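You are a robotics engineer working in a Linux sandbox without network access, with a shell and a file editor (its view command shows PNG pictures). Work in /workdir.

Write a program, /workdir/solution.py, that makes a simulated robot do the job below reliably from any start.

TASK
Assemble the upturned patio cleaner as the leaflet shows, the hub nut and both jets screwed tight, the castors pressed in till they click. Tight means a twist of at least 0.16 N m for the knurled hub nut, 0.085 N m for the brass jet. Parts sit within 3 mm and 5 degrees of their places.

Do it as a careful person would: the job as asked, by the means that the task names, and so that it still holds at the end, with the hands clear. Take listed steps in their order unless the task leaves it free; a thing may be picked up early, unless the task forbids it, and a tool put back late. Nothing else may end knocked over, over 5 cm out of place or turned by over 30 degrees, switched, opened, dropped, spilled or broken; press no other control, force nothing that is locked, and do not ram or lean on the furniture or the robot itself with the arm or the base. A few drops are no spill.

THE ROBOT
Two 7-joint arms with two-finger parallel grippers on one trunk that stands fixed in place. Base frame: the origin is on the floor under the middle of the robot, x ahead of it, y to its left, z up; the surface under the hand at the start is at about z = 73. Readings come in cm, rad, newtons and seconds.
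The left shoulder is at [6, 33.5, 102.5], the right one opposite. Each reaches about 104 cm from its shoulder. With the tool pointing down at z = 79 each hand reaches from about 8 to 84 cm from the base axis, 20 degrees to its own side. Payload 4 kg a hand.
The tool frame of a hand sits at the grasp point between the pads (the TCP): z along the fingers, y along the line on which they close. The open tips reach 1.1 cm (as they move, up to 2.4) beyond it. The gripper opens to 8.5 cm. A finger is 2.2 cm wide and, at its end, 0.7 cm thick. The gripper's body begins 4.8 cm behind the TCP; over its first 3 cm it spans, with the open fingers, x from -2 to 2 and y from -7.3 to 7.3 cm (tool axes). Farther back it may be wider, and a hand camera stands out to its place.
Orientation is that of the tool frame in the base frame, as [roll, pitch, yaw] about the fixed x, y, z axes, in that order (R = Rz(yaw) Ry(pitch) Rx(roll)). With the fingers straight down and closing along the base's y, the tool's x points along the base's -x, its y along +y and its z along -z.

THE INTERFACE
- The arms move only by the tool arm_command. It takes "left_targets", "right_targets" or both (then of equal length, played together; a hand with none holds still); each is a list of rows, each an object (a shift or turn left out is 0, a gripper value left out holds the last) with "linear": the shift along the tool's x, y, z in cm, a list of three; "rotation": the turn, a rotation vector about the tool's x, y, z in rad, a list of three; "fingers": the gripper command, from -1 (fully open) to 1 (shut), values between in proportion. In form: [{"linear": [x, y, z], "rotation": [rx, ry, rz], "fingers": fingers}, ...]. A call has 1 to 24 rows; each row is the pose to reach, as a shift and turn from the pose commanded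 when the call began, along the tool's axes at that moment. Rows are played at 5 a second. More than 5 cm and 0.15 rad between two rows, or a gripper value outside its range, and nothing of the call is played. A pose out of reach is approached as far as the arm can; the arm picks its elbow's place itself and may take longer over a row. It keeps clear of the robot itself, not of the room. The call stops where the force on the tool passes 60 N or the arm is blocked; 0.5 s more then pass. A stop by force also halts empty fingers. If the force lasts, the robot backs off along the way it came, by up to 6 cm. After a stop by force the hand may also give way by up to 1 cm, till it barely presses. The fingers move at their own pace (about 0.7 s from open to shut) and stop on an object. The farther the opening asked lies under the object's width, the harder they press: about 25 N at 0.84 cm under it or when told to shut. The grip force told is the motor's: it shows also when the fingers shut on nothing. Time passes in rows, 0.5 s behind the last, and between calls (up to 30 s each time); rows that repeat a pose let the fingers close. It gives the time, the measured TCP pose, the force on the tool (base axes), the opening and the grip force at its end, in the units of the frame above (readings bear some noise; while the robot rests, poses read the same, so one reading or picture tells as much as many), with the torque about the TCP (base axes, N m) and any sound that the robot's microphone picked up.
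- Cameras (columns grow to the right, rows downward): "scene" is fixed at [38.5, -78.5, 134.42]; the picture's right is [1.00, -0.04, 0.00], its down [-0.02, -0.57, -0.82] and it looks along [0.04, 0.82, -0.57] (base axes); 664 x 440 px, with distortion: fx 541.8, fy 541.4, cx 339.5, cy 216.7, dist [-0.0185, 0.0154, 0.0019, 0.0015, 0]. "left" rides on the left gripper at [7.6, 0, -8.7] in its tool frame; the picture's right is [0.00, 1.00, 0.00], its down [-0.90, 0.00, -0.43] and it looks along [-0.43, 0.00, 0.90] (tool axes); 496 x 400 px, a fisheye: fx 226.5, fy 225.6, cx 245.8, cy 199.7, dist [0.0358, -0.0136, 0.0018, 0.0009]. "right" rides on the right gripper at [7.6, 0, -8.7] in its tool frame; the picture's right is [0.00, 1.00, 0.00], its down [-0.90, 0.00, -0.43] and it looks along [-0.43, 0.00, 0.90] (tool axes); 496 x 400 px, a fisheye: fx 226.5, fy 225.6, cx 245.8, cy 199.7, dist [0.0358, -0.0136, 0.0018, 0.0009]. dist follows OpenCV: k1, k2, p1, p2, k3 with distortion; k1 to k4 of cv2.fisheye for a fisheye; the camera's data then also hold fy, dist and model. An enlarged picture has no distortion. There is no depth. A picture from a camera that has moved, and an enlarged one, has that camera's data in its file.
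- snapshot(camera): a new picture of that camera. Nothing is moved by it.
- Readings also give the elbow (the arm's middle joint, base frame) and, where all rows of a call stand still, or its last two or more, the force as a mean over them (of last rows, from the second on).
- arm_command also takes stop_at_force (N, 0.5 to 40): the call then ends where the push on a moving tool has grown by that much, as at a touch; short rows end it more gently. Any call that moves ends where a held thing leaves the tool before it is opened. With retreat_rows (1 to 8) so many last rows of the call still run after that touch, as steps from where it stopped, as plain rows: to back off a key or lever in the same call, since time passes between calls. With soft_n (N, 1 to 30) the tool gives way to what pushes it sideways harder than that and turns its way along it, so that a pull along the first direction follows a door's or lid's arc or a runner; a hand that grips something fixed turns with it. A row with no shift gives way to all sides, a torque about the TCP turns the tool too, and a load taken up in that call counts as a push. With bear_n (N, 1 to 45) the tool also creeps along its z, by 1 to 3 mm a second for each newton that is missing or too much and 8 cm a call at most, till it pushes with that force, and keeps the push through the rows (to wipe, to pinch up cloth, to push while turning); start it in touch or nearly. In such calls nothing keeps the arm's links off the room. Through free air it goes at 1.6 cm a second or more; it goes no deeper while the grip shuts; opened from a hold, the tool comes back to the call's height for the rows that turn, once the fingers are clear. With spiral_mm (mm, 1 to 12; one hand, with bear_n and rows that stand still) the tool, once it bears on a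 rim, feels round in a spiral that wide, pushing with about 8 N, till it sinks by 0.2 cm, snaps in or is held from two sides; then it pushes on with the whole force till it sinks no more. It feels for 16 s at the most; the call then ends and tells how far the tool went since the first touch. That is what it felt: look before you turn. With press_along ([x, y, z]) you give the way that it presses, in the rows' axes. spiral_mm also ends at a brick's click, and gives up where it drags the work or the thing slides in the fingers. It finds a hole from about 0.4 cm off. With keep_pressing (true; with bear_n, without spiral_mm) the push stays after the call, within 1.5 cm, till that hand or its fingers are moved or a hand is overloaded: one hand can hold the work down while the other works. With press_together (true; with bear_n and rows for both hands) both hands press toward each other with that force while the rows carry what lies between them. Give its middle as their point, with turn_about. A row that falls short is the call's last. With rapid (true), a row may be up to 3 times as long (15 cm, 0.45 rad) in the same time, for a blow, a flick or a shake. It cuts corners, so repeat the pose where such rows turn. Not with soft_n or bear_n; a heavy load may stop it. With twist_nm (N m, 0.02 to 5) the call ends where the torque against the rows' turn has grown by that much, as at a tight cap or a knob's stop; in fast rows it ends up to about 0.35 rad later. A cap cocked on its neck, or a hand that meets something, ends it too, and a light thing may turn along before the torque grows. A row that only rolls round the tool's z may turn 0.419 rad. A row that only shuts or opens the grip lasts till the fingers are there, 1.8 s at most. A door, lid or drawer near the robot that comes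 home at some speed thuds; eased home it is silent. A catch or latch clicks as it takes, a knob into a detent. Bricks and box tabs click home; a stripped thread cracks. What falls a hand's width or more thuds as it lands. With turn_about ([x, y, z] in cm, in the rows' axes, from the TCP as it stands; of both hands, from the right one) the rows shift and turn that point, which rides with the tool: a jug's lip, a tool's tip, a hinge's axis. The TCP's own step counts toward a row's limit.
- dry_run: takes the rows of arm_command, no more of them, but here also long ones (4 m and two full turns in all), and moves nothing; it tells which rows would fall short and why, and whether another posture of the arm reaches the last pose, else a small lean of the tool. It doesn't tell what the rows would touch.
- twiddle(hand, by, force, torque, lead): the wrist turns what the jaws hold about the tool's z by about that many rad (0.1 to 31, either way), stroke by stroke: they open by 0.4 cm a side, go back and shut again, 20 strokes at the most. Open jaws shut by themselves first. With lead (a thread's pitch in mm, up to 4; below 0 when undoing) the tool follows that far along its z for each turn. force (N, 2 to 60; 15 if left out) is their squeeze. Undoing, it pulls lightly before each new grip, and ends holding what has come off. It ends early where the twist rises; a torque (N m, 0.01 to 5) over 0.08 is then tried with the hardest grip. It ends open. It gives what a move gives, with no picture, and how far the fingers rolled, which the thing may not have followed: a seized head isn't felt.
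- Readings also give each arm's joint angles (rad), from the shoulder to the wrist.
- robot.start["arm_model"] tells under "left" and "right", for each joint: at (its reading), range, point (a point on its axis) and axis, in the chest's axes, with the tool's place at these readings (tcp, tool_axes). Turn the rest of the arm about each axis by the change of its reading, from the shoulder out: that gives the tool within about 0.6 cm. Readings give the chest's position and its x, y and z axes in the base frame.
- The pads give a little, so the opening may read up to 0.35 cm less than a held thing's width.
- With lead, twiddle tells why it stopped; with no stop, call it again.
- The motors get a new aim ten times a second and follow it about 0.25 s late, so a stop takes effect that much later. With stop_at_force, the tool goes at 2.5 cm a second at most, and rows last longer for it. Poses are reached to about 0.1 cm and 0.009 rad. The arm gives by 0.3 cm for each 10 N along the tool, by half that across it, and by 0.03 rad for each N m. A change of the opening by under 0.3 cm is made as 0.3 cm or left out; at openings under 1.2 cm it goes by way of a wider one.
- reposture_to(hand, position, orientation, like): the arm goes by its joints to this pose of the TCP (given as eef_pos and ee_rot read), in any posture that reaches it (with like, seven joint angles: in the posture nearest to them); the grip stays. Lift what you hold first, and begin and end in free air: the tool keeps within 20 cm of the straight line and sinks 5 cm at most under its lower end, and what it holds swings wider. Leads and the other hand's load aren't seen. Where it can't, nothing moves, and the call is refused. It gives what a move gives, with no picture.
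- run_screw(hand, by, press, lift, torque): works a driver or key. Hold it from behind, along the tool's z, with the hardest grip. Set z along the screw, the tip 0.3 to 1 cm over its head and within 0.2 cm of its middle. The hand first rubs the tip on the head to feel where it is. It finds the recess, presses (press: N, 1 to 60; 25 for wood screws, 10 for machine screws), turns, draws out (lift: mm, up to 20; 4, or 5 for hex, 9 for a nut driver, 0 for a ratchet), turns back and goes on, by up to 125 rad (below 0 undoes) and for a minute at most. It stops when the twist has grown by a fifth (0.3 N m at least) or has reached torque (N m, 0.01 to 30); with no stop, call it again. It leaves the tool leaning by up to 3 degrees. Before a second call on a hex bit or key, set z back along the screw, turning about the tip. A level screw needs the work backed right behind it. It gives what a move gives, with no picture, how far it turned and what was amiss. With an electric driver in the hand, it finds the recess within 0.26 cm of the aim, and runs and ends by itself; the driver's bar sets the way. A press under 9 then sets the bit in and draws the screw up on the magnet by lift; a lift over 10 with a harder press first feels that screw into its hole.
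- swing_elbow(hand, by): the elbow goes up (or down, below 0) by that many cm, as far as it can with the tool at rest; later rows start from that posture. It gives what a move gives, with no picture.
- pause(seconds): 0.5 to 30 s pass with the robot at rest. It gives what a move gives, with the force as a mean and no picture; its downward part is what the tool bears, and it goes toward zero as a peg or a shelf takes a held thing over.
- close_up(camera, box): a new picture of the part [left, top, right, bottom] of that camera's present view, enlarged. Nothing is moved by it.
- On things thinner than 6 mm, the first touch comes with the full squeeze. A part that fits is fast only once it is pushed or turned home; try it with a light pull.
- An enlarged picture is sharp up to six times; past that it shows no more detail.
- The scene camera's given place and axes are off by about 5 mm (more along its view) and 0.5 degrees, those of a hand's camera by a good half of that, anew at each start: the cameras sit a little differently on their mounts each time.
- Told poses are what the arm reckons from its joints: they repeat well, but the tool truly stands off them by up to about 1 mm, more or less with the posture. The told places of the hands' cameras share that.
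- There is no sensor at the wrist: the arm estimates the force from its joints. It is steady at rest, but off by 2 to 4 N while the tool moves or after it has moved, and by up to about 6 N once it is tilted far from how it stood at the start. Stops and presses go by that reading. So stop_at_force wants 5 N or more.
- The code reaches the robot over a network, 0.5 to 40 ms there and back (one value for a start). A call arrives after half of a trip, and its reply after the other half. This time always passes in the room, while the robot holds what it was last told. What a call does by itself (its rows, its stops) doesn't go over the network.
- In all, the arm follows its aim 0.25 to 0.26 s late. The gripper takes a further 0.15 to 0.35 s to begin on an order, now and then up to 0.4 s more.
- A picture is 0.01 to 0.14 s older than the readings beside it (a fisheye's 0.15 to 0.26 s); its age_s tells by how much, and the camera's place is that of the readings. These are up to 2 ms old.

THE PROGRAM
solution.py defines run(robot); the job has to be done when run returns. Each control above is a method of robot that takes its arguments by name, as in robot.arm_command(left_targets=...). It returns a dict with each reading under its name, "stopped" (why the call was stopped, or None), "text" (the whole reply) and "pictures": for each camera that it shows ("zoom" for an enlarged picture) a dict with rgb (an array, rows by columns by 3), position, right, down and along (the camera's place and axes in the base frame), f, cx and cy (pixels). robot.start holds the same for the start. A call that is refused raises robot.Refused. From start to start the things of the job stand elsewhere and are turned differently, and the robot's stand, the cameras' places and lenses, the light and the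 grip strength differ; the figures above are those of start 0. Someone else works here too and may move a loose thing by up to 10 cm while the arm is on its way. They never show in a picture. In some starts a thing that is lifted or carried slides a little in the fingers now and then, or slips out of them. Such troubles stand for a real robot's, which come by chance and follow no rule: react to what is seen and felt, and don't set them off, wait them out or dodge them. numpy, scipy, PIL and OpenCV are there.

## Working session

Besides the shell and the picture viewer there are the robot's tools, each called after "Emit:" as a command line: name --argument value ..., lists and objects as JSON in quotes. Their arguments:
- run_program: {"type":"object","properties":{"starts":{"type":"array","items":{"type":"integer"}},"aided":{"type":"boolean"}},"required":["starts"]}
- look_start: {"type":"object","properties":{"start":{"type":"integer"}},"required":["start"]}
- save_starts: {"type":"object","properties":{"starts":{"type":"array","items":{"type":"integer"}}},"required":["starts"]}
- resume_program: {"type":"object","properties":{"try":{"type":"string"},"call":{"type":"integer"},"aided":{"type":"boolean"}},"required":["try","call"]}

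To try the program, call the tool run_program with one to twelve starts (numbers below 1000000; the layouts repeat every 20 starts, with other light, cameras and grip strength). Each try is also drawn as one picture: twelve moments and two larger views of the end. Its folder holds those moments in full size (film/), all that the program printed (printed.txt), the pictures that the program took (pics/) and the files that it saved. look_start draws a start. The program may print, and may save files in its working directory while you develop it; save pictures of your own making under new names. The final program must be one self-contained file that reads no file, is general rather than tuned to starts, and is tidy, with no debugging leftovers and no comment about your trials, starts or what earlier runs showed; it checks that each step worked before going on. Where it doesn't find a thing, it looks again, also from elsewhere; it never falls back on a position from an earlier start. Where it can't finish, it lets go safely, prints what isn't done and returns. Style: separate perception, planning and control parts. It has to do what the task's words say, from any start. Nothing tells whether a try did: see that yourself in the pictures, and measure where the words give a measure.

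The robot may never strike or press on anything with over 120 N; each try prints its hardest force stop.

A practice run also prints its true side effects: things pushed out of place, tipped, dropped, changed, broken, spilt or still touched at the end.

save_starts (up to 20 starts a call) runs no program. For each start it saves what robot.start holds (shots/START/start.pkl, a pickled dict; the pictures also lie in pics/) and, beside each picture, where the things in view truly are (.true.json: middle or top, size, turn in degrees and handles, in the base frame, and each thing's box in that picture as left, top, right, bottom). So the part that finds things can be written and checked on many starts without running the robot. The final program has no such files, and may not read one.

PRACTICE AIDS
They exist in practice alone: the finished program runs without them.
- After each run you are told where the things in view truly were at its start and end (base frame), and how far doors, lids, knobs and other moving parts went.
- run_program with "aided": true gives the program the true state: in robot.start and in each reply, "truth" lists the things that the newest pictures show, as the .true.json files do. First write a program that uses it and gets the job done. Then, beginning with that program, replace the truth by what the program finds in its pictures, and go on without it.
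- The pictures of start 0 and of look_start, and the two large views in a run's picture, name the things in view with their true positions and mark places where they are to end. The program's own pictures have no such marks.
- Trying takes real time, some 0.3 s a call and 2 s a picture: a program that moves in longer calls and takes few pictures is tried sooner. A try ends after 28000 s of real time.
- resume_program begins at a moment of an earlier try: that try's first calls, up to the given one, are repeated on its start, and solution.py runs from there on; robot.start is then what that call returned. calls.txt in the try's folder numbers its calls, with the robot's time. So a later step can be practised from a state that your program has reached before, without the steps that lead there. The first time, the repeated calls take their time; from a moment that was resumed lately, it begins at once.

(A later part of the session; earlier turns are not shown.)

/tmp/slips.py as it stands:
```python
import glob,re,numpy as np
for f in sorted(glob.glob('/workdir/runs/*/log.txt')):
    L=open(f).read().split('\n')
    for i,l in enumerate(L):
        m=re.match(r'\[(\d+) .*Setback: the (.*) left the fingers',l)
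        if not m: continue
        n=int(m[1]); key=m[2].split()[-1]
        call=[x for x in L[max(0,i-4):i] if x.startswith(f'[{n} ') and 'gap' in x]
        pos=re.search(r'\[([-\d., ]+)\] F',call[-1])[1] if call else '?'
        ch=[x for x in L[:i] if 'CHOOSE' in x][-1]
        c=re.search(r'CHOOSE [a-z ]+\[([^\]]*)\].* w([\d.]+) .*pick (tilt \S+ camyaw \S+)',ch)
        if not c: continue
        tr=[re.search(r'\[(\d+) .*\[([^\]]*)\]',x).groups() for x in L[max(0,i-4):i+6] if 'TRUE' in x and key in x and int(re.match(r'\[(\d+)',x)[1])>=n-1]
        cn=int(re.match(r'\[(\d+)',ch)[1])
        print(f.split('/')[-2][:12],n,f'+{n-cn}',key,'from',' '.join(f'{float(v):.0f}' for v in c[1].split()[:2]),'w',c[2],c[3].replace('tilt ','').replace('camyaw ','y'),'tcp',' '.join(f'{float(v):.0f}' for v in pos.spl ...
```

```bash
cd /workdir && cat src/e_perception.py
```

```text
# ======================================================================================
# Perception: finding the things
# ======================================================================================

SURE = 0.48


def find_mount(views, tool):
    """How a hand's camera sits off its told place, from pictures of its own fingers."""
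    told = views[0].pose
    fingers = Shape(Strokes(apply(inverse(told) @ tool, FINGER_LINES)))
    offsets = grid(span(-0.8, 0.8, 0.07), span(-0.8, 0.8, 0.07), span(-1.2, 1.2, 0.15)) @ told[:3, :3].T
    guess = shift(*offsets[scan(fingers, told, views, offsets, 0.05, spacing=0.25).argmax()]) @ told
    seen = refine(fingers, guess, views, held_to((0.3, 0.3, 0.5), (0.003, 0.003, 0.003), told),
                  (0.05, 0.03, 0.02, 0.015), anchor=told)
    return inverse(seen) @ told, match(fingers, seen, views)


@dataclasses.dataclass(eq=False)
class Thing:
    kind: Kind
    pose: np.ndarray
    score: float = 1.0
    evidence: float = 0.0

    @property
    def middle(self):
        return apply(self.pose, self.kind.middle)

    @property
    def bottom(self):
        return apply(self.pose, self.kind.shape.cloud)[:, 2].min()

    @property
    def screen(self):
        return self.kind.shape, self.pose

    def away(self, point):
        """The level distance of its middle from a point."""
        return math.hypot(*(self.middle - point)[:2])


def surest(things):
    return max(things, key=lambda thing: thing.score)


def likeliest(first, *rivals):
    """The first, unless a rival has clearly more evidence."""
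    return max((first, *rivals), key=lambda thing: thing.evidence - 0.08 * abs(thing.evidence) * (thing is not first))


def likeness(pose, other):
    """The cosine of the angle that a part is tipped through between two poses."""
    return float(np.dot(pose[2, :3], other[2, :3]))


def best_views(views, point, count, skip=0):
    """The views that show a point, the largest and steepest first."""
    showing = [view for view in views if view.shows(point + 1.5 * np.c_[ring(1, 4), np.zeros(4)]).all()]
    return sorted(showing, key=lambda view: (10 + math.hypot(*(view.eye - point)[:2])) / view.focal)[skip:][:count]


def settle(kind, pose, views, screens=(), reaches=(0.15, 0.1, 0.06, 0.04, 0.025), tumbled=False):
    """The thing that the pictures show at or near this pose; unless tumbled, it keeps its height and lean."""
    stiffness = (held_to((1.5, 1.5, 1.5), (0.3, 0.3, 0.3)) if tumbled else
                 held_to((0.4, 0.4, 0.02 + kind.wobble), (kind.wobble, kind.wobble, 0.3)))
    spacing = min(0.3, 0.05 * kind.radius)
    pose = refine(kind.shape, pose, views, stiffness, reaches, screens, spacing, pivot=kind.middle)
    tinted = min(1.0, tint_shares(kind, pose, views, np.zeros((1, 3)), screens)[0] / 0.5)
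    score, evidence = appraise(kind.shape, pose, views, screens, spacing)
    return Thing(kind, pose, score * tinted, min(evidence, evidence * tinted))


def sightings(kind, poses, views, tiles, reach, count=1, skip=0):
    """Rough guesses at things of a kind that rest in one of these poses within reach of the tiles' centres."""
    steps = span(-reach, reach, 0.2 if kind.radius < 5 else 0.3)
    offsets = grid(steps, steps, [0.0])
    around = grid(*[span(-reach - 1.5, reach + 1.5, 0.25)] * 2, [1.2])
    guesses = []
    for centre in tiles:
        near = best_views(views, centre, count, skip)
        if sum(sample(view.tints[kind.tint], view.project(centre + around)).sum() for view in near) < 4:
            continue
        for rest in poses:
            pose = shift(*centre) @ rest
            likely = offsets[tint_shares(kind, pose, near, offsets) > (0.35 if kind.radius < 5 else 0.6)]
            if len(likely):
                scores = scan(kind.shape, pose, near, likely, 0.16, spacing=min(0.6, 0.1 * kind.radius))
                guesses.append(Thing(kind, shift(*likely[scores.argmax()]) @ pose, scores.max(), scores.max()))
    kept = []
    for guess in sorted(guesses, key=lambda thing: -thing.score):
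        rivals = [other for other in kept if other.away(guess.middle) < 0.7 * kind.radius]
        alike = sum(likeness(other.pose, guess.pose) > 0.9 for other in rivals)
        if guess.score > 0.2 and len(kept) < 70 and alike < 5 and all(
                guess.score > 0.7 * other.score for other in rivals):
            kept.append(guess)
    return kept


def search(kind, poses, views, tiles, reach, screens=(), count=1):
    """The things that the sightings settle into, the surest first."""
    return distinct([settle(kind, guess.pose, best_views(views, guess.middle, count), screens)
                     for guess in sightings(kind, poses, views, tiles, reach, count)])


def distinct(things):
    """The surest first, and none that overlaps one with more evidence."""
    kept = []
    for thing in sorted(things, key=lambda thing: -thing.evidence):
        if all(thing.away(other.middle) > min(2.0, thing.kind.radius) for other in kept):
            kept.append(thing)
    return sorted(kept, key=lambda thing: -thing.score)


def attitudes(kind):
    """Turns that take a part near every attitude."""
    return [yaw @ turn(x=tilt) @ turn(z=roll) for tilt in span(0, math.pi, 0.4)
            for yaw in yaws(max(1, round(16 * math.sin(tilt)))) for roll in kind.rolls]


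def find_tumbled(guess, view, screens):
    """The part that looks roughly like the guess, but may lean or lie on top of something."""
    kind = guess.kind
    pivot = apply(guess.pose, kind.spots.mean(0)) if kind is CASTOR else guess.middle
    ray = unit(view.eye - pivot)
    if kind is BAR:
        along = unit(np.cross(ray, np.cross(guess.pose[:3, 0], ray)))
        sideways = np.cross(ray, along)
        turns = [turn(*pitch * sideways) @ frame(axes=guess.pose) @ turn(x=roll)
                 for pitch in span(-0.64, 0.64, 0.08) for roll in np.arange(8) * math.pi / 4]
        offsets = grid(span(-4, 4, 0.3), [-0.2, 0.0, 0.2], span(-1, 7, 0.6)) @ [along, sideways, ray]
    else:
        turns = attitudes(kind)
        offsets = grid(span(-0.8, 0.8, 0.2), span(-0.8, 0.8, 0.2), [0.0, 2.0, 4.5]) @ [*view.pose.T[:2, :3], ray]
    guesses = []
    for attitude in turns:
        pose = shift(*pivot) @ attitude @ shift(*-apply(inverse(guess.pose), pivot))
        scores = scan(kind.shape, pose, [view], offsets, 0.14, spacing=min(0.5, 0.12 * kind.radius))
        guesses.append(Thing(kind, shift(*offsets[scores.argmax()]) @ pose, scores.max()))
    guesses.sort(key=lambda thing: -thing.score)
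    return likeliest(*(settle(kind, thing.pose, [view], screens, tumbled=True) for thing in guesses[:16]))


def find_deck(views, tiles):
    """The deck, but for the quarter turns that its four sockets leave open."""
    for bowl in search(ROUND_OF_DECK, ROUND_OF_DECK.rests, views, tiles, 4.0, count=4)[:1]:
        for deck in search(DECK, DECK.rests, views, [bowl.pose[:3, 3]], 0.0, count=4)[:1]:
            if deck.score > 0.3:
                return deck
    return None


def find_held(kind, expected, tool, view):
    """The part between the fingers, which may have slid or swung on the pads from its expected pose."""
    offsets = grid(span(-1.2, 1.2, 0.1), [0.0], span(-1.2, 1.2, 0.1)) @ tool[:3, :3].T
    stiffness = held_to((0.4, 0.12, 0.4), (0.04, 0.15, 0.1), tool)
    pads = shift(*apply(tool, (0, 0, 1.6)))

    def fitted(guess):
        pose = refine(kind.shape, guess, [view], stiffness, (0.1, 0.06, 0.04, 0.025, 0.015, 0.015), spacing=0.08,
                      pivot=kind.grips[0].place[:3, 3])
        return Thing(kind, pose, *appraise(kind.shape, pose, [view], (), 0.08))

    def guessed(pitch, roll):
        pose = pads @ turn(*pitch * tool[:3, 1]) @ inverse(pads) @ expected @ turn(z=roll)
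        scores = scan(kind.shape, pose, [view], offsets, 0.06, spacing=0.2)
        return Thing(kind, shift(*offsets[scores.argmax()]) @ pose, scores.max())

    best = fitted(expected)
    if best.score > 0.8:
        return best
    rolls = (-0.52, -0.26, 0.0, 0.26) if len(kind.rolls) > 1 else (0.0,)
    return likeliest(best, *(fitted(surest([guessed(pitch, roll) for roll in rolls]).pose)
                             for pitch in span(-0.6, 0.6, 0.15)))


def find_near(shape, expected, pivot, view, screens, reach):
    """The pose and match of a level shape that lies within reach of its expected pose."""
    offsets = grid(span(-reach, reach, 0.08), span(-reach, reach, 0.08), [0.0])
    scores = scan(shape, expected, [view], offsets, 0.06, screens, 0.15)
    pose = refine(shape, shift(*offsets[scores.argmax()]) @ expected, [view],
                  held_to((0.3, 0.3, 0.1), (0.006, 0.006, 0.02)), (0.08, 0.05, 0.03, 0.02, 0.015), screens, 0.1,
                  pivot=pivot)
    return pose, appraise(shape, pose, [view], screens, 0.1)[0]


def find_seated(seat, home, yaw, view, screens):
    """The part that stands on a seat, most likely turned by this yaw; a jet may also be cocked or on the rim."""
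    kind, pivot = seat.kind, shift(z=seat.kind.middle[2])
    on_axis = np.outer(span(-0.2, seat.entry + 0.3, 0.05), UP)

    def best_of(turns, offsets=on_axis):
        guesses = []
        for pose in (home @ pivot @ attitude @ inverse(pivot) for attitude in turns):
            scores = scan(kind.shape, pose, [view], offsets, 0.06, screens)
            guesses.append(Thing(kind, shift(*offsets[scores.argmax()]) @ pose, scores.max()))
        return surest(map(fitted, sorted(guesses, key=lambda thing: -thing.score)[:3]))

    def fitted(guess):
        loose = 0.05 + lean(guess.pose)
        pose = refine(kind.shape, guess.pose, [view], held_to((0.15, 0.15, 0.4), (loose, loose, 0.3)),
                      (0.1, 0.06, 0.04, 0.025, 0.015), screens, 0.08)
        score = match(kind.shape, pose, [view], screens, 0.08)
        if kind is CASTOR or kind is JET and score > 0.68:
            return Thing(kind, pose, score)
        return Thing(kind, pose, score * min(1.0, tint_shares(kind, pose, [view], np.zeros((1, 3)), screens)[0] / 0.3))

    flats = yaws(4, math.pi / 3)
    best = best_of([turn(z=yaw), *(flats if kind is JET else ())])
    if best.score < 0.55 and kind is CASTOR:
        return surest([best, best_of(yaws(24))])
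    if best.score < 0.55 and kind is JET:
        tilts = [np.eye(4), *(turn(*axis) for axis in np.c_[ring(0.4, 8), np.zeros(8)])]
        askew = best_of([tilt @ flat for tilt in tilts for flat in flats],
                        grid(span(-1.0, 1.0, 0.1), span(-1.0, 1.0, 0.1), [seat.slack + 0.2]))
        return askew if askew.score > best.score + 0.12 else best
    return best


MAP_CORNER = np.array([0.0, -70.0])
MAP_CELL = 0.2
MAP_SIZE = (500, 700)
LEAFLET_SLOPE = 1.45
LEAFLET_TOP = 28.0


def map_cells(points):
    cells = np.clip((points[..., :2] - MAP_CORNER) / MAP_CELL, 0, np.subtract(MAP_SIZE, 1)).astype(int)
    return cells[..., 0], cells[..., 1]


def disc(radius):
    return cv2.getStructuringElement(cv2.MORPH_ELLIPSE, (2 * round(radius) + 1,) * 2)


def find_clutter(views, things):
    """Upper bounds for the heights of all else on the table: what no picture shows to be free air."""
    step = 2
    cell = step * MAP_CELL
    cells = MAP_CORNER + grid(*(np.arange(size // step) + 0.5 for size in MAP_SIZE)) * cell
    known = [apply(thing.pose, Shape(solid).edges(100 * UP, 1.0)[0])
             for thing in things for solid in thing.kind.shape.solids]

    def carved(standing, height, masks):
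        kept = np.flatnonzero(standing)
        for view, busy in zip(views, masks):
            points = np.c_[cells[kept], np.full(len(kept), TABLE + height)]
            kept = kept[~view.shows(points) | (sample(busy, view.project(points)) > 0)]
        left = np.zeros(len(cells), np.uint8)
        left[kept] = 1
        return left.reshape(-1, MAP_SIZE[1] // step)

    covered = [1 - view.tints["table"] for view in views]
    for view, busy in zip(views, covered):
        for points in known:
            view.paint(busy, points, 0, 0.9)
    standing = cv2.morphologyEx(carved(np.ones(len(cells)), 0.2, covered), cv2.MORPH_CLOSE, disc(0.8 / cell))
    standing = cv2.morphologyEx(standing, cv2.MORPH_OPEN, disc(0.8 / cell))
    free, heights = standing == 0, 1.3 * standing
    tall = [cv2.morphologyEx(busy & ~view.tints["brass"] & ~view.tints["wood"], cv2.MORPH_OPEN, disc(3))
            for view, busy in zip(views, covered)]
    for low, high in itertools.pairwise((1.3, 2.5, 4.0, 6.0, 8.0, 10.0, 12.0)):
        standing = carved(standing, low, tall)
        heights[cv2.morphologyEx(standing, cv2.MORPH_CLOSE, disc(1.5 / cell)) > 0] = high
    girth = cv2.dilate(cv2.distanceTransform(1 - free.astype(np.uint8), cv2.DIST_L2, 5), disc(3.0 / cell)) * cell
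    heights = with_borders(np.minimum(heights, 1.3 + 0.3 * girth ** 2), free, cell)
    return heights.repeat(step, 0).repeat(step, 1).astype(np.float32)


def with_borders(heights, free, cell):
    """The heights with a low kerb before the free table's near edge, and the leaflet's slope behind its far one."""
    seen = free.any(0)
    rows = np.arange(len(free))[:, None]
    near_edge = int(np.median(free.argmax(0)[seen])) if seen.any() else 0
    far_edge = np.where(seen, len(free) - free[::-1].argmax(0), len(free))
    slope = np.minimum(LEAFLET_SLOPE * (rows - far_edge + 1) * cell, LEAFLET_TOP)
    return np.where(slope > 0, slope, np.where(rows < near_edge + 2, 1.5, heights))


def tiles_over(low, high, reach):
    return grid(*(np.arange(start + reach, end + reach, 2 * reach) for start, end in zip(low, high)), [TABLE])


class Bench:
    """What is known of the things on the table. fitted holds each fitted part's pose in its seat's frame."""

    AREA = ((18.0, -45.0), (76.0, 51.0))

    def __init__(self):
        self.deck = None
        self.rack = []
        self.loose = []
        self.mirages = []
        self.vain_slides = []
        self.fitted = {}
        self.key_votes = 0.0
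        self.bar_play = 0.0
        self.clutter = np.zeros(MAP_SIZE, np.float32)
        self.first_clutter = None

    def place(self, seat):
        """A seat's pose in the deck's frame."""
        return turn(z=self.bar_play * seat.swings) @ seat.place

    def home(self, seat):
        return self.deck.pose @ self.place(seat)

    def part_on(self, seat):
        return Thing(seat.kind, self.home(seat) @ self.fitted[seat])

    @property
    def things(self):
        return [self.deck, *self.rack, *map(self.part_on, self.fitted), *self.loose] if self.deck else []

    def loose_of(self, kind):
        return [part for part in self.loose if part.kind is kind]

    def ground(self, point):
        """The height of what a loose part would rest on there."""
        return TABLE + DECK_FLOOR * (self.deck.away(point) < DECK_WALL)

    def solids_on(self, seats):
        """The solids of the parts on these seats, in the deck's frame."""
        return [solid for seat in seats for solid in seat.kind.shape.placed(self.place(seat) @ self.fitted[seat])]

    def assembly(self, *without):
        """The hub, the sockets and the parts fitted so far, as one shape in the deck's frame."""
        return Shape(*HUB, *SOCKETS, *self.solids_on(seat for seat in self.fitted if seat not in without))

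    def place_deck(self, views, tiles):
        """Find the deck among these tiles; tells whether it was there."""
        deck = find_deck(views, tiles)
        if deck is None:
            return False
        if self.deck:
            deck.pose = min((deck.pose @ yaw for yaw in yaws(4)), key=lambda pose: angle_between(pose, self.deck.pose))
        self.deck = deck
        for view in best_views(views, deck.pose[:3, 3], 3):
            self.vote_on_key(find_near(self.assembly(), deck.pose, (0, 0, 3), view, [], 0.5)[0], view)
        return True

    def follow_deck(self, view, screens, doubtful=()):
        """Follow the small slides and turns of deck and bar in a wide picture; tells whether they are still there.

        The parts on the doubtful seats have no say in how far the bar has swung.
        """
        swinging = [seat for seat in self.fitted if seat.swings]
        shape = Shape(BOWL, *self.assembly(*swinging).solids)
        flat = shift(*self.deck.pose[:2, 3], TABLE) @ turn(z=heading(self.deck.pose[:3, 0]))
        offsets = grid(span(-1.2, 1.2, 0.15), span(-1.2, 1.2, 0.15), [0.0])
        guesses = []
        for yaw in span(-0.06, 0.06, 0.03):
            scores = scan(shape, flat @ turn(z=yaw), [view], offsets, 0.1, screens, 0.4) - 0.15 * abs(yaw)
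            guesses.append(Thing(DECK, shift(*offsets[scores.argmax()]) @ flat @ turn(z=yaw), scores.max()))
        pose = refine(shape, surest(guesses).pose, [view], held_to((0.4, 0.4, 0.04), (0.001, 0.001, 0.03)),
                      (0.12, 0.07, 0.04), screens, 0.3)
        self.deck.score = match(shape, pose, [view], screens, 0.3)
        if self.deck.score < 0.35:
            return False
        self.deck.pose = pose
        if swinging:
            bar = Shape(*self.solids_on(seat for seat in swinging if seat not in doubtful))
            screens = [*screens, (shape, pose)]
            self.bar_play += max(span(-0.1, 0.1, 0.008) - self.bar_play, key=lambda yaw: scan(
                bar, pose @ turn(z=yaw), [view], np.zeros((1, 3)), 0.07, screens, 0.3)[0])
        return True

    def vote_on_key(self, pose, view, screens=()):
        """Weigh this picture's word on which way the spindle's key points, until the bar is on it."""
        if any(seat.swings for seat in self.fitted):
            return
        hub = Shape(*HUB, *self.solids_on(self.fitted))
        self.key_votes += match(hub, pose, [view], screens) - match(hub, pose @ turn(z=QUARTER), [view], screens)
        if self.key_votes < 0:
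            self.deck.pose, self.key_votes = self.deck.pose @ turn(z=QUARTER), -self.key_votes

    def update(self, wide, close, wanted):
        """Find everything anew in a survey's wide and close pictures; wanted counts the loose parts by kind."""
        if not self.place_deck(wide, tiles_over(*self.AREA, 4.0)):
            return False
        if not self.rack:
            racks = search(RACK, RACK.rests, wide, tiles_over(*self.AREA, 6.0), 6.0)
            self.rack = [rack for rack in racks[:1] if rack.score > 0.5]
        self.loose = []
        usual = [part for kind, count in wanted.items()
                 for part in self.find_loose(kind, count, wide if kind is BAR else close, thorough=False)]
        for part in sorted(usual, key=lambda part: -part.evidence):
            if part.score > SURE and not self.is_sunk(part):
                self.loose.append(part)
        for kind, count in wanted.items():
            if len(self.loose_of(kind)) < count and self.first_clutter is not None:
                self.loose = [part for part in self.loose if part.kind is not kind]
                self.loose += self.find_loose(kind, count, wide if kind is BAR else close, thorough=True)
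        self.clutter = find_clutter(wide, self.things)
        if self.first_clutter is None:
            self.first_clutter = self.clutter
        return True

    def find_loose(self, kind, count, views, thorough):
        """Up to so many loose parts of a kind, looked for on the table and, if thorough, wherever they may fall."""
        reach = 6.0 if kind is BAR else 3.0
        screens = [thing.screen for thing in self.things if thing not in self.loose]
        table = [tile for tile in tiles_over(*self.AREA, reach) if self.deck.away(tile) > 11 - reach]
        inside = list(self.deck.pose[:3, 3] + tiles_over((-12, -12), (12, 12), reach) + (DECK_FLOOR - TABLE) * UP)
        usual = [*kind.rests, *kind.perches]
        found, hints = [], []

        def enough(parts):
            parts = [self.doubted(part) for part in parts
                     if not (self.is_sunk(part) or self.is_seated(part) or self.is_foreign(part))]
            found[:] = distinct([*found, *parts])
            return sum(part.score > SURE for part in found) >= count

        for tiles, poses, skip in ((table, usual, 0), (inside, usual, 0), (table + inside, kind.falls, 0),
                                   *((table + inside, [*usual, *kind.falls], skip) for skip in (1, 2))):
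            guesses = sightings(kind, poses, views, tiles, reach, skip=skip)
            parts = [settle(kind, guess.pose, best_views(views, guess.middle, 1, skip), screens) for guess in guesses]
            if enough(part for part in parts if part.score > 0.37 and not self.is_aloft(part)) or not thorough:
                return found[:count]
            hints += guesses
        known = [thing for thing in (*found, *self.things) if thing.score > SURE and thing.kind.radius < 5]
        for hint in [hint for hint in distinct(hints) if all(hint.away(thing.middle) > 1.2 for thing in known)][:6]:
            parts = [self.surfaced(find_tumbled(hint, view, screens), view)
                     for view in best_views(views, hint.middle, 2)]
            if enough(part for part in parts if part.score > SURE):
                break
        return [part for part in found[:count] if part.score > 0.15]

    def doubted(self, part):
        """The part, believed in less for each time that it proved not to be there."""
        for mirage in self.mirages:
            if (mirage.kind is part.kind and np.linalg.norm(mirage.middle - part.middle) < 1.0
                    and likeness(mirage.pose, part.pose) > 0.97):
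                part.score, part.evidence = part.score / 2, part.evidence / 2
        return part

    def is_foreign(self, part):
        """Whether what was taken for a fallen part is more likely something else that lay there from the start."""
        usual = max(likeness(pose, part.pose) for pose in (*part.kind.rests, *part.kind.perches)) > 0.98
        return (not usual and part.score < 0.65 and self.first_clutter is not None
                and self.first_clutter[map_cells(part.middle)] > 0)

    def is_aloft(self, part):
        return part.bottom > self.ground(part.middle) + 0.25 + 3 * part.kind.wobble

    def is_sunk(self, part):
        """Whether a loose part would be in the table or in another thing."""
        if part.bottom < self.ground(part.middle) - 0.25 - 3 * part.kind.wobble:
            return True
        cloud = apply(part.pose, part.kind.shape.cloud[::5])
        for other in self.things:
            perched = other.kind is RACK and part.kind is CASTOR and lean(part.pose) < 0.3
            if other.kind is not part.kind and not perched and other.kind.shape.holds(
                    apply(inverse(other.pose), cloud)).mean() > 0.12:
                return True
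        return False

    def is_seated(self, part):
        """Whether what was taken for a loose part is one on its seat."""
        for seat in (seat for step in STEPS for seat in step if seat.kind is part.kind):
            middle = apply(self.home(seat), part.kind.middle)
            if part.away(middle) < 1.5 and lean(part.pose) < 0.3 and part.middle[2] > middle[2] - 1.2:
                return True
            if part.away(middle) < 2.5 and seat in self.fitted and part.middle[2] > middle[2] - 1.2:
                return True
        return False

    def surfaced(self, part, view):
        """The part, brought nearer to the camera if it seems sunk: one picture tells its distance only roughly."""
        for _ in range(8):
            if self.is_sunk(part):
                part.pose = shift(*0.2 * unit(view.eye - part.middle)) @ part.pose
        return part
```

```bash
cd /workdir && cat src/c_models.py; cat tools/slips.py; ls runs 2>/dev/null | tail -5; ls
```

```text
# ======================================================================================
# What the things look like (cm; z runs up from each part's lowest face as it is fitted)
# ======================================================================================

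TABLE = 73.0
DECK_FLOOR = 0.35
DECK_WALL = 10.8
QUARTER = math.pi / 2


@dataclasses.dataclass(eq=False)
class Grip:
    """Two faces to hold a part by. The frame lies midway between them, its y across them."""

    place: np.ndarray
    width: float
    patch: tuple


@dataclasses.dataclass(eq=False)
class Kind:
    """A sort of thing: its shape, spots of its colour, and the ways it can be held.

    rests are its usual poses on the table, perches those in the rack, and falls those it may drop into.
    rolls are the turns about its own axis that change its looks.
    The pads stay keep_off above its lowest face as it is fitted.
    """

    name: str
    shape: Shape
    tint: str
    spots: np.ndarray
    rests: list
    perches: list = ()
    falls: list = ()
    rolls: tuple = (0.0,)
    grips: list = ()
    keep_off: float = 0.0
    wobble: float = 0.01

    def middle(self):
        return (self.shape.cloud.min(0) + self.shape.cloud.max(0)) / 2

    def radius(self):
        return np.linalg.norm(self.shape.cloud - self.middle, axis=1).max()


def yaws(count, period=2 * math.pi):
    return [turn(z=period * index / count) for index in range(count)]


def all_round(rest, count):
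    return [yaw @ rest for yaw in yaws(count)]


def spots(radius, *heights):
    return np.vstack([np.c_[ring(radius, 10), np.full(10, z)] for z in heights])


def round_grips(radius, bottom, top):
    return [Grip(yaw @ shift(z=(bottom + top) / 2), 2 * radius, (0.0, (top - bottom) / 2))
            for yaw in yaws(12, math.pi)]


def on_edge(radius, height):
    return shift(z=radius) @ turn(x=QUARTER) @ shift(z=-height / 2)


def upside_down(height):
    return shift(z=height) @ turn(x=math.pi)


BEARING = Kind(
    "ball bearing",
    Shape(Lathe([(0.75, 0), (1.6, 0), (1.6, 1.18), (1.52, 1.26), (0.83, 1.26), (0.75, 1.18)],
                marks=[(radius, z) for radius in (1.03, 1.33) for z in (0, 1.26)])),
    "red", spots(1.18, -0.01, 1.27), rests=[np.eye(4)], falls=all_round(on_edge(1.6, 1.26), 24),
    grips=round_grips(1.6, 0.1, 1.2), keep_off=0.68)

COLLAR = Kind(
    "blue collar",
    Shape(Lathe([(0.75, 0), (1.4, 0), (1.4, 0.72), (1.344, 0.776), (0.83, 0.776), (0.75, 0.7)])),
    "blue", np.r_[spots(1.08, -0.01, 0.79), spots(1.41, 0.4)],
    rests=[np.eye(4)], falls=all_round(on_edge(1.4, 0.776), 24),
    grips=round_grips(1.4, 0.05, 0.72), keep_off=0.15)

BOSSES = [side @ shift(7.8) for side in yaws(2)]
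BAR = Kind(
    "spray bar",
    Shape(Prism(rectangle(1.44, 1.14), 0, 1.18, hole=rectangle(0.63, 0.43)),
          *(Lathe([(0, 0), (0.97, 0), (0.97, 1.2), (0.685, 1.2), (0.585, 1.1), (0.585, 0.37), (0, 0.37)], boss)
            for boss in BOSSES),
          *(Lathe([(0, 1.3), (0.52, 1.3), (0.52, 7), (0, 7)], side @ shift(z=0.57) @ turn(y=QUARTER))
            for side in yaws(2))),
    "bare", np.r_[grid((-8.6, -7, -4, -1, 1, 4, 7, 8.6), [0.0], (-0.01, 1.2)), grid((-1, 0, 1), (-1.15, 1.15), [0.6])],
    rests=yaws(60, math.pi),
    falls=[*all_round(upside_down(1.2), 120)[:60], *all_round(on_edge(1.14, 1.18), 120)],
    grips=[Grip(shift(z=0.59), 2.28, (1.0, 0.55))], keep_off=0.25)
BAR_SWING = 16.6
BOSS_GRIPS = [Grip(boss @ shift(z=0.6), 1.94, (0.0, 0.55)) for boss in BOSSES]

NUT = Kind(
    "hub nut",
    Shape(Lathe([(0, 1.1), (0.42, 1.1), (0.42, 0), (1.38, 0), (1.38, 1.26), (1.21, 1.47), (0, 1.47)])),
    "gleam", np.r_[spots(0.5, 1.48), spots(0.9, -0.01), spots(1.39, 0.7)[::2]],
    rests=[np.eye(4)], falls=[upside_down(1.47), *all_round(on_edge(1.38, 1.47), 24)],
    grips=round_grips(1.39, 0.05, 1.25), keep_off=0.3)

JET = Kind(
    "brass jet",
    Shape(Lathe([(0, 0), (0.43, 0), (0.53, 0.1), (0.53, 0.63), (0, 0.63)]),
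          Prism(ring(0.925, 6), 0.63, 1.6),
          Lathe([(0, 1.6), (0.68, 1.69), (0.46, 1.69), (0.46, 1.95), (0, 1.95)])),
    "brass", np.r_[np.c_[ring(0.82, 6, math.pi / 6).repeat(2, 0), np.tile((0.9, 1.35), 6)],
                   grid((-0.2, 0.2), (-0.2, 0.2), (-0.01, 1.96))],
    rests=all_round(on_edge(0.8, 1.95), 30),
    falls=[yaw @ rest for rest in (np.eye(4), upside_down(1.95)) for yaw in yaws(4, math.pi / 3)],
    rolls=(0.0, math.pi / 6),
    grips=[Grip(yaw @ shift(z=1.115), width, (half, 0.48))
           for yaw, (width, half) in zip(yaws(6, math.pi), [(1.6, 0.4), (1.85, 0.0)] * 3)],
    keep_off=0.1)

WHEEL = shift(-0.81, 0, 4.31) @ turn(x=QUARTER)
FORK = [(-0.81, 2.62), (0.77, 2.62), (-0.44, 4.81), (-1.12, 4.8), (-1.31, 4.21)]
CASTOR = Kind(
    "castor",
    Shape(Lathe([(0, 0), (0.3, 0), (0.395, 0.1), (0.395, 2.05), (1.11, 2.05), (1.11, 2.62), (0, 2.62)],
                marks=[(0.395, 0.41), (0.395, 0.645)]),
          Lathe([(0, -0.63), (1.35, -0.63), (1.5, -0.45), (1.5, 0.45), (1.35, 0.63), (0, 0.63)], WHEEL,
                marks=[(0.91, 0.635), (0.91, -0.635)]),
          Prism(FORK, 0.77, 0.905, turn(x=QUARTER)), Prism(FORK, -0.905, -0.77, turn(x=QUARTER))),
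    "red", apply(WHEEL, spots(0.74, 0.65, -0.65)),
    rests=[rest for side in (-0.085, math.pi + 0.085)
           for rest in all_round(shift(z=0.935) @ turn(x=-0.03 - QUARTER) @ turn(z=side) @ shift(0.6, 0, -2.9), 36)],
    perches=all_round(shift(z=0.15), 24), rolls=tuple(np.arange(12) * math.pi / 6),
    grips=[Grip(shift(*WHEEL[:3, 3]) @ turn(z=QUARTER), 3.0, (0.42, 0.0))],
    keep_off=2.9, wobble=0.12)

RACK = Kind(
    "castor rack",
    Shape(Prism(rectangle(10.15, 1.7), 0, 2.18), Prism(rectangle(11.58, 1.7), 0, 0.1),
          *(Lathe([(0.43, 2.18), (0.43, 2.181)], shift(x)) for x in (-8.4, -2.8, 2.8, 8.4)),
          *(Lathe([(0, 0.1), (0.5, 0.1), (0.5, 0.5), (0, 0.5)], shift(x)) for x in (-10.9, 10.9))),
    "wood", grid(np.arange(-9.5, 10, 3.8), (-1.1, 1.1), (2.2,)), rests=yaws(60, math.pi))

LUGS = [turn(z=math.pi / 4) @ side @ shift(14.0) for side in yaws(4)]
BOWL = Lathe([(0, 0), (11.05, 0), (11.05, 4.47), (11.27, 4.47), (11.27, 5.65), (10.85, 5.65),
              (DECK_WALL, DECK_FLOOR), (0, DECK_FLOOR)])
HUB = [Lathe([(0, DECK_FLOOR), (2.2, DECK_FLOOR), (2.2, 1.63), (2.1, 1.73), (1.72, 1.73), (1.62, 1.63), (1.62, 1.15),
              (0.733, 1.15), (0.733, 3.13), (0.633, 3.23), (0, 3.23)]),
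       Prism(rectangle(0.585, 0.38), 3.23, 4.35),
       Lathe([(0, 4.35), (0.387, 4.35), (0.387, 5.43), (0, 5.43)])]
SOCKETS = [solid for lug in LUGS for solid in (
    Lathe([(0.42, 0.52), (0.99, 0.52), (0.99, 2.92), (0.5, 2.92), (0.42, 2.84)], lug),
    Prism(rectangle(1.1, 0.685), 0.98, 2.26, lug @ shift(-1.95)))]
DECK = Kind("deck", Shape(BOWL, *HUB, *SOCKETS),
            "bare", spots(6.0, DECK_FLOOR + 0.05), rests=yaws(45, QUARTER))
ROUND_OF_DECK = dataclasses.replace(DECK, shape=Shape(BOWL), rests=[np.eye(4)])


@dataclasses.dataclass(eq=False)
class Seat:
    """A part's place in the deck's frame.

    The part may first touch when it is entry above it, and rests slack above it until it is fastened.
    """

    kind: Kind
    place: np.ndarray
    entry: float
    slack: float = 0.0
    twist: float = 0.0

    @property
    def swings(self):
        """Whether it goes along with the bar's play on the spindle's key."""
        return self.kind in (BAR, JET)


BAR_HEIGHT = 3.28
THREAD_LEAD_MM = 1.25
STEPS = [[Seat(BEARING, shift(z=1.2), entry=4.3)],
         [Seat(COLLAR, shift(z=2.48), entry=3.0)],
         [Seat(BAR, shift(z=BAR_HEIGHT), entry=2.2)],
         [Seat(NUT, shift(z=4.5), entry=1.0, slack=0.75, twist=0.24)],
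         [Seat(JET, boss @ shift(z=BAR_HEIGHT + 0.52), entry=1.1, slack=0.42, twist=0.13) for boss in BOSSES],
         [Seat(CASTOR, shift(*lug[:2, 3], 0.92), entry=2.05, slack=0.12) for lug in LUGS]]


FINGER_LINES = [((x0, side * y0, z0), (x1, side * y1, z1)) for side in (-1, 1) for x0, y0, z0, x1, y1, z1 in [
    (1.1, 4.421, -2.595, 1.1, 4.421, 0.454), (1.1, 4.921, -2.595, 1.1, 4.921, 0.454),
    (1.1, 4.421, -2.595, 1.1, 4.921, -2.595), (1.0, 4.421, 0.955, 1.0, 4.921, 0.955),
    (-0.5, 4.266, 1.154, 0.5, 4.266, 1.154), (-1.1, 4.266, -2.446, -1.1, 4.266, 0.454)]]
OPEN = 8.5
PAD_HALF_WIDTH = 1.1
HAND_BOXES = [((-2.2, -7.4, -10.0), (2.2, 7.4, -4.8)), ((5.9, -1.8, -12.0), (10.1, 1.8, -8.1)),
              ((-5.7, -4.3, -13.0), (6.0, 4.3, -8.1)), ((-5.0, -7.0, -17.5), (8.3, 7.0, -13.0)),
              ((-5.0, -5.0, -36.0), (5.0, 5.0, -17.5))]


def tip_depth(gap):
    """How far the finger tips reach beyond the tool's origin at this opening."""
    return float(np.interp(gap, (0, 1.05, 2.1, 3.25, 4.25, 5.9, 8.5), (2.38, 2.41, 2.4, 2.3, 2.2, 1.88, 1.1)))


def finger_boxes(gap):
    """Boxes, in the tool's frame, round both fingers' pads, backs, knuckles and links."""
    tip, inner = tip_depth(gap), gap / 2
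    for half, near, far, top, end in ((PAD_HALF_WIDTH, 0.0, 0.7, 3.8, 0.0), (0.75, 0.7, 1.4, 3.8, 0.55),
                                      (1.4, 0.0, 1.7, 4.3, 3.8), (1.5, 0.0, 3.3, 5.3, 4.3),
                                      (1.5, 0.0, 4.0, 6.1, 5.3), (2.0, 0.0, 5.0, 7.3, 6.1)):
        outer = min(inner + far, 7.6)
        yield (-half, inner + near, tip - top), (half, outer, tip - end)
        yield (-half, -outer, tip - top), (half, -inner - near, tip - end)


def hand_corners(gap):
    """The corners of the boxes round what the hand's camera sees of the hand."""
    return [grid(*zip(low, high)) for low, high in (*finger_boxes(gap), HAND_BOXES[0])]


@functools.cache
def hand_points(*gaps):
    """Points on the hand and wrist, with the fingers at each of these openings."""
    return np.vstack([*(box_faces(low, high, 0.55 if high[2] > 0 else 1.1)
                        for gap in gaps for low, high in finger_boxes(gap)),
                      *(box_faces(low, high, 2.0) for low, high in HAND_BOXES)])
import re,glob,sys,collections,numpy as np
C=collections.Counter(); N=collections.Counter()
for f in sorted(glob.glob('/workdir/runs/0*_start*/log.txt')):
    run=f.split('/')[-2]; b=int(run[:3])
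    if b<int(sys.argv[1]): continue
    L=open(f).read().split('\n')
    if not L[0].startswith('[0 '): continue
    N[b]+=1; ch=None
    for i,l in enumerate(L):
        if 'CHOOSE' in l: ch=l
        if 'Setback' in l and 'left the fingers' in l:
            kind=re.search(r'the (.*) left the',l)[1]; C[b,kind]+=1; n=int(l[1:].split()[0])
            prev=[p for p in L[max(0,i-4):i] if 'gap' in p and ' F ' in p]
            if not prev or len(sys.argv)<3: continue
            p=prev[-1]; pos=np.array(eval(re.search(r'(\[[-\d., ]+\]) F',p)[1]))
            tr=[re.search(r'\[([-\d. ]+)\]',q[10:].split('TRUE')[1])[1].split() for q in L[max(0,i-5):i+6] if 'TRUE' in q and kind.split()[-1] in q]
            end=np.array(tr[-1],float) if tr else None
            print(run[:3],run[9:],n,kind.split()[-1],'rep' if 'reposture' in p else 'lin','STOP' if 'STOPOVER' in ch else '',re.search(r'grasp [\d.]+',ch)[0],pos.round().astype(int),end is not None and (round(np.hypot(*(end-pos)[:2])),round(end[2])))
print({b:(N[b],{k[1].split()[-1]:v for k,v in C.items() if k[0]==b}) for b in N if N[b]>3})
046_start137
046_start138
046_start139
046_start144
046_start150
dev
pics
runs
shots
solution.py
src
start0
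tools
```

```bash
cd /workdir && python3 tools/slips.py 30 v | tail -50; cat dev/hooks.py | head -80
```

```text
034 68 335 jet rep  grasp 1.14 [40 -8 85] (27, 5)
035 82 1565 castor lin  grasp 0.73 [56 19 84] (6, 74)
035 87 1243 castor lin  grasp 1.06 [ 28 -21  85] (37, 1)
036 83 395 bar rep STOP grasp 0.47 [36 38 92] (13, 1)
036 90 801 jet lin  grasp 1.15 [ 45 -17  85] (10, 74)
037 104 77 bearing lin  grasp 1.72 [36 34 86] False
037 106 80 bearing lin  grasp 1.41 [53 25 86] (2, 74)
037 108 79 bearing rep  grasp 1.42 [54  7 86] (17, 75)
040 111 698 castor lin  grasp 0.71 [41 13 85] (3, 74)
040 111 1014 castor lin  grasp 0.71 [41 15 85] (2, 74)
040 111 1211 castor rep  grasp 1.00 [36 16 85] (5, 74)
040 111 1438 castor rep  grasp 0.71 [ 30 -26  92] (14, 74)
040 116 82 bearing rep  grasp 1.42 [54  5 86] (5, 74)
040 116 1252 castor rep  grasp 0.71 [37 -9 91] (9, 74)
040 118 445 castor rep  grasp 1.31 [ 63 -22  84] (14, 74)
040 118 862 castor lin STOP grasp 0.63 [ 67 -12  83] False
040 118 970 castor rep STOP grasp 0.71 [ 67 -14  86] (3, 75)
040 118 1086 castor rep STOP grasp 1.02 [ 65 -21  85] (5, 74)
040 118 1774 castor lin  grasp 1.00 [ 37 -21  85] (3, 74)
042 122 454 castor rep  grasp 1.25 [45 -5 85] (4, 74)
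042 124 179 nut rep  grasp 0.86 [45 10 85] (4, 74)
042 124 259 nut lin  grasp 0.86 [48 12 82] False
042 124 405 jet lin  grasp 1.32 [25 -3 85] (11, 74)
042 125 305 jet rep  grasp 1.32 [ 44 -12  86] (3, 74)
042 125 589 castor lin STOP grasp 0.51 [30  0 85] (7, 75)
042 126 242 jet lin  grasp 1.22 [ 49 -14  85] (3, 74)
042 126 663 castor lin  grasp 0.71 [ 40 -17  85] (4, 74)
042 127 640 castor rep STOP grasp 0.44 [29 16 85] (9, 74)
046 132 175 nut lin  grasp 0.86 [59  6 83] (3, 74)
046 132 413 jet rep  grasp 1.33 [31 -2 84] (44, 1)
046 133 353 jet lin  grasp 1.33 [ 37 -14  92] (130, 1)
046 135 246 jet rep  grasp 1.32 [58 -7 85] (19, 74)
046 136 94 bearing lin  grasp 1.42 [53  3 78] (0, 75)
046 136 667 castor lin  grasp 1.00 [63 23 83] (5, 74)
046 139 81 bearing lin  grasp 1.42 [54 14 84] (1, 74)
046 144 79 bearing rep  grasp 1.72 [44 15 86] (1, 74)
046 150 152 bearing lin  grasp 1.42 [60 26 85] (1, 74)
046 150 248 bearing lin  grasp 1.43 [48  8 80] (0, 75)
046 150 826 castor lin STOP grasp 0.91 [33 28 79] (7, 1)
046 150 917 castor rep STOP grasp 1.33 [37 31 85] (7, 74)
046 150 1210 castor rep  grasp 0.76 [40 -1 92] (16, 74)
{34: (10, {'jet': 1}), 35: (6, {'castor': 2}), 36: (6, {'bar': 1, 'jet': 1}), 37: (10, {'bearing': 3}), 40: (10, {'castor': 11, 'bearing': 1}), 42: (10, {'castor': 4, 'nut': 2, 'jet': 3}), 46: (10, {'nut': 1, 'jet': 3, 'bearing': 5, 'castor': 4})}


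# ---- development hooks ----
import time as _time, pickle as _pickle, builtins as _b, os as _os
np.set_printoptions(suppress=True, precision=2, linewidth=200)
_J = {}
_log = open('log.txt', 'w')
def _say(*a):
    j = _J.get('job'); _b.print(f"[{_J.get('n',0)} {j.link.readings['clock'] if j else 0:.0f}s c{_time.process_time()-_J.setdefault('t0',_time.process_time()):.0f}]", *a, file=_log, flush=True)
def print(*a):
    _say('***', *a)
    if 'Fitted' not in a[0] and _J.get('said') != a: _b.print(f"[{_J.get('n',0)}]", *a)
    _J['said'] = a
def _wrap(owner, name, after):
    f = getattr(owner, name) if owner is not None else globals()[name]
    def g(*a, **k):
        r = f(*a, **k); after(r, *a, **k); return r
    if owner is None: globals()[name] = g
    else: setattr(owner, name, g)
def _draw(tag, view, shape, pose, screens=()):
    im = np.ascontiguousarray(view.rgb[:, :, ::-1]).copy()
    p, _ = visible_edges(shape, pose, view, 0.1, screens)
    for u in view.project(apply(pose, p)) if len(p) else (): cv2.circle(im, (int(round(u[0])), int(round(u[1]))), 1, (0, 255, 255), -1)
    cv2.putText(im, f"{_J.get('n',0)} {tag}", (3, 14), 0, .5, (255, 0, 255), 1)
    cv2.imwrite(f"v{_J.get('n',0):04d}_{tag.split()[0]}.jpg", im, [1, 80])
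def _init(r, job, robot): _J['job'] = job
_wrap(Job, '__init__', _init)
_T = {}
def _truth(r):
    j = _J.get('job')
    for t in r.get('truth') or ():
        p = t.get('centre'); n = t['name']
        if p is None or not any(w in n for w in ('deck', 'bearing', 'collar', 'spray', 'hub nut', 'castor', 'brass jet')): continue
        if j and any(a.load and np.linalg.norm(a.held.middle - p) < 2.5 for a in j.arms): continue
        L = _T.setdefault(n, []); p = np.array(p)
        if not any(np.linalg.norm(p - q) < 0.35 for q in L):
            L.append(p)
            if _J.get('n', 0) > 66: _say('   TRUE', n, p, t.get('yaw'), 'tilt', t.get('tilt'))
def _call(r, link, control, **k):
    _J['n'] = _J.get('n', 0) + 1
    _truth(r)
    extra = [l for l in r['text'].split('\n') if not l.startswith(('left_', 'right_', 'clock', 'chest')) and 'joints allow' not in l and l.strip()]
    side = k.get('hand') or ('left' if 'left_targets' in k else 'right')
    if control == 'twiddle' or 'bear_n' in k or (control != 'close_up' and (r.get('stopped') or any('heard' in l for l in extra))):
        _say('  ', control, {a: b for a, b in k.items() if a in ('bear_n', 'spiral_mm', 'stop_at_force', 'by')}, r[side + '_eef_pos'], 'F', r[side + '_wrist_force'], 'gap', r[side + '_finger_gap'], ' | '.join(extra)[:330])
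_wrap(Link, 'call', _call)
def _update(r, b, wide, close, wanted):
    _say('survey', r, 'votes', round(b.key_votes, 2), *[f"\n      {t.kind.name} {t.middle[0]:.1f},{t.middle[1]:.1f},{t.middle[2]:.1f} {math.degrees(heading(t.pose[:3,0])):.0f} lean {math.degrees(lean(t.pose)):.0f} s{t.score:.2f}" for t in b.things if t.score != 1])
    _pickle.dump(dict(things=[(t.kind.name, t.pose, t.score) for t in b.things], clutter=b.clutter.astype(np.float16), mounts={a.side: a.mount for a in _J['job'].arms}), open(f"bench{_J['n']}.pkl", 'wb'))
_wrap(Bench, 'update', _update)
_wrap(Arm, 'calibrate', lambda r, a: _say('mount', a.side, difference(a.mount, np.eye(4))[:3], round(a.mount_match, 2)))
def _tilt(T): return f"tilt {math.degrees(math.acos(min(1, -T[2,2]))):.0f}{'u' if T[2,0]>0 else 'd'} camyaw {math.degrees(heading(T[:3,0])):.0f}"
def _choose(r, job, seats):
    m = r[0]; _say('CHOOSE', m.part.kind.name, m.part.middle, m.arm.side, f'cost {m.cost:.2f} w{m.grasp.width:.2f} grasp {m.grasp.cost:.2f} spare {m.grasp.spare}', 'pick', _tilt(m.part.pose @ m.grasp.tool), 'place', _tilt(m.goal.pose @ m.grasp.swung()), m.goal.pose[:3, 3], 'seat' if m.goal.seat else f'SLIDE {m.manner} {m.approach} {m.stroke}' if isinstance(m, Slide) else 'STOPOVER')
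_wrap(Job, 'choose', _choose)
_last = {}
def _look(r, arm, *a, **k): _last['view'] = r
_wrap(Arm, 'look', _look)
_lap = Job.look_at_part
def _look_at_part(job, arm, part, afresh, **k):
    before = part.pose.copy()
    try: _lap(job, arm, part, afresh, **k)
    finally:
        _say(' part', part.kind.name, f's{part.score:.2f} lean {math.degrees(lean(part.pose)):.0f}', part.middle, difference(part.pose @ shift(*part.kind.middle), before @ shift(*part.kind.middle))); _draw('part ' + part.kind.name, _last['view'], part.kind.shape, part.pose)
Job.look_at_part = _look_at_part
def _held(r, kind, expected, tool, view):
    d = difference(inverse(tool) @ r.pose @ shift(*kind.middle), inverse(tool) @ expected @ shift(*kind.middle))
    _say(' held', f's{r.score:.2f}', d, 'gap', [a.gap for a in _J['job'].arms if a.load]); _draw(f'held {r.score:.2f}', view, kind.shape, r.pose)
_wrap(None, 'find_held', _held)
def _near(r, shape, expected, pivot, view, screens, reach):
    _say(' seat', f's{r[1]:.2f}', difference(r[0] @ shift(*pivot), expected @ shift(*pivot)), f'deckz {r[0][2,3]:.2f}', _J.get('deck', '')); _draw(f'seat {r[1]:.2f}', view, shape, r[0], screens)
_wrap(None, 'find_near', _near)
_fd = Bench.follow_deck
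def _follow(b, view, screens, **k):
    before = b.deck.pose.copy(); r = _fd(b, view, screens, **k)
    _J['deck'] = f'| deck s{b.deck.score:.2f} {difference(b.deck.pose, before)[[0,1,2,5]]} play {math.degrees(b.bar_play):.1f}'
    if b.deck.score < 0.5: _draw(f'deck {b.deck.score:.2f}', view, Shape(BOWL, *b.assembly().solids), b.deck.pose, screens); _say(_J['deck'])
    return r
Bench.follow_deck = _follow
def _seated(r, seat, home, yaw, view, screens):
```

```bash
cd /workdir && cat /tmp/t9.py; cat /tmp/t10.py; sed -n 80,200p dev/hooks.py; ls runs/046_start134 | grep -v jpg | head -40; sed -n 100,112p runs/046_start134/calls.txt | cut -c1-200
```

```text
import sys; sys.path.insert(0,'/workdir/tools')
from pl import *
S=[s for st in STEPS for s in st]
def load(run,n):
    J=job(run,66); b=J.bench
    d=pickle.load(open(f'runs/{run}/state{n}.pkl','rb'))
    b.fitted={S[i]:p for i,p in d['fitted'].items()}; b.bar_play=d['play']; b.deck.pose=d['things'][0][1]; J.done={S[i] for i in d['done']}
    b.loose=[Thing(KINDS[nm],p,s) for nm,p,s in d['things'] if nm not in('deck','castor rack')]
    b.clutter=d['clutter'].astype(np.float32).repeat(2,0).repeat(2,1)
    return J
if __name__=='__main__':
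    J=load('042_start130',287); b=J.bench
    part=b.loose_of(JET)[0]; seats=[s for s in STEPS[4] if s not in J.done]
    P=Planner(b,part,seats); print(part.middle,'covers',P.relief.covers(part))
    floors=[(part.pose,73.09)]
    gs=list(makeshift_grasps(part,part.pose,floors)); print(len(gs))
    for spare in (1.4,.7):
      for g in gs:
        T=part.pose@g.tool
        if abs(T[0,1])>.9 and abs(T[2,2])>.9 and T[1,0]>0:
            pts=apply(T,hand_points(round(g.width,1),round(g.width+spare,1))); c=map_cells(pts); h=pts[:,2]-73
            i=(P.relief.tight[c]-h).argmax()
            if spare<1: print(tl(T),T[:3,3],f'w{g.width:.2f} c{g.cost:.2f}',round(P.relief.cost(pts),2),pts[i])
exec(open('/tmp/t9.py').read().split("if __name__")[0])
for n in (287,302,323,342,412):
    J=load('042_start130',n); seats=[s for s in STEPS[4] if s not in J.done]
    for k in range(2):
        t=time.time(); m,_=J.choose(seats); T=m.part.pose@m.grasp.tool
        print(n,J.snug,type(m).__name__,getattr(m,'manner',''),m.arm.side,f'{m.cost:.1f}',tl(T),T[:3,3],f'w{m.grasp.width:.2f} sp{m.grasp.spare}',m.goal.pose[:3,3],f'{time.time()-t:.0f}s')
def _seated(r, seat, home, yaw, view, screens):
    st = inverse(home) @ r.pose
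    _say(' stance', seat.kind.name, st[:3, 3], f'lean {lean(st):.3f} yaw {math.degrees(heading(st[:3,0])):.0f} s{r.score:.2f}'); _draw('stance', view, seat.kind.shape, r.pose, screens)
_wrap(None, 'find_seated', _seated)
_lg = Job.let_go
def _let_go(job, arm):
    if arm.load:
        for seat, p in job.bench.fitted.items():
            if seat not in job.done: _say(' release', p[:3, 3], 'F', arm.reading('wrist_force'))
    _lg(job, arm)
Job.let_go = _let_go
_SEATS = [s for st in STEPS for s in st]
_KINDS = {k.name: k for k in (DECK, RACK, BEARING, COLLAR, BAR, NUT, JET, CASTOR)}
def _dump(job):
    b = job.bench; ix = _SEATS.index
    if b.deck is None: return
    _pickle.dump(dict(things=[(t.kind.name, t.pose, float(t.score)) for t in [b.deck, *b.rack, *b.loose]], clutter=b.clutter[::2, ::2].astype(np.float16),
        mounts={a.side: a.mount for a in job.arms}, parked={a.side: a.parked for a in job.arms}, fitted={ix(s): p for s, p in b.fitted.items()}, done=[ix(s) for s in job.done],
        votes=b.key_votes, play=b.bar_play, start=_J.get('start')), open(f"state{_J['n']}.pkl", 'wb'))
def _restore(job, d):
    b = job.bench; b.clutter = d['clutter'].astype(np.float32).repeat(2, 0).repeat(2, 1); b.key_votes = d['votes']; b.first_clutter = b.clutter; b.bar_play = d['play']
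    for name, pose, score in d['things']:
        t = Thing(_KINDS[name], pose, score)
        if t.kind is DECK: b.deck = t
        elif t.kind is RACK: b.rack = [t]
        else: b.loose.append(t)
    b.fitted = {_SEATS[i]: p for i, p in d['fitted'].items()}; job.done = {_SEATS[i] for i in d['done']}; job.stale = False; job.seen = set(b.fitted); job.clicks_before = {s: 0 for s in b.fitted}; job.surveys = 1
    for a in job.arms: a.mount, a.mount_match, a.parked = d['mounts'][a.side], 1.0, d['parked'][a.side]
_adv = Job.advance
def _advance(job, step):
    _dump(job); return _adv(job, step)
Job.advance = _advance
_wb = white_balance
def white_balance(rgb): return _wb(rgb) if rgb.shape[2] else np.ones(3, np.float32)
def _keep_start(r, job, robot):
    s = dict(robot.start); s.pop('truth', None)
    for a in job.arms: a.gains = s.setdefault('gains' + a.side, a.gains)
    _say('gains', *[a.gains for a in job.arms])
    s['pictures'] = {k: {**p, 'rgb': np.zeros((*p['rgb'].shape[:2], 0), np.uint8)} for k, p in s['pictures'].items()}
    _J['start'] = s
_wrap(Job, '__init__', _keep_start)
_lc = Link.call
def _link_call(link, control, **k):
    try: return _lc(link, control, **k)
    except Setback:
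        if control == 'reposture_to': _say('  REFUSED', np.array(k['position']), np.array(k['orientation']), 'like', np.array(k.get('like', 0)), 'from', link.readings[k['hand'] + '_joint angles'], link.readings[k['hand'] + '_eef_pos'])
        raise
Link.call = _link_call
_wrap(Job, 'has_swung', lambda r, j, a, s: _say(' swung', r, _J.get('deck', '')))
bench445.pkl
bench510.pkl
bench65.pkl
calls.txt
film
film.png
log.txt
pics
printed.txt
solution.py
state129.pkl
state161.pkl
state231.pkl
state329.pkl
state383.pkl
state445.pkl
state510.pkl
state597.pkl
state65.pkl
state668.pkl
state686.pkl
state782.pkl
state804.pkl
state888.pkl
state910.pkl
state98.pkl
100 125.0 s reposture_to
101 126.6 s arm_command
102 127.6 s pause
103 127.7 s close_up
104 131.7 s arm_command
105 133.3 s arm_command
106 134.3 s pause
107 134.3 s close_up
108 135.9 s arm_command
109 137.8 s arm_command
110 139.4 s arm_command
111 141.1 s arm_command
112 142.9 s reposture_to
```

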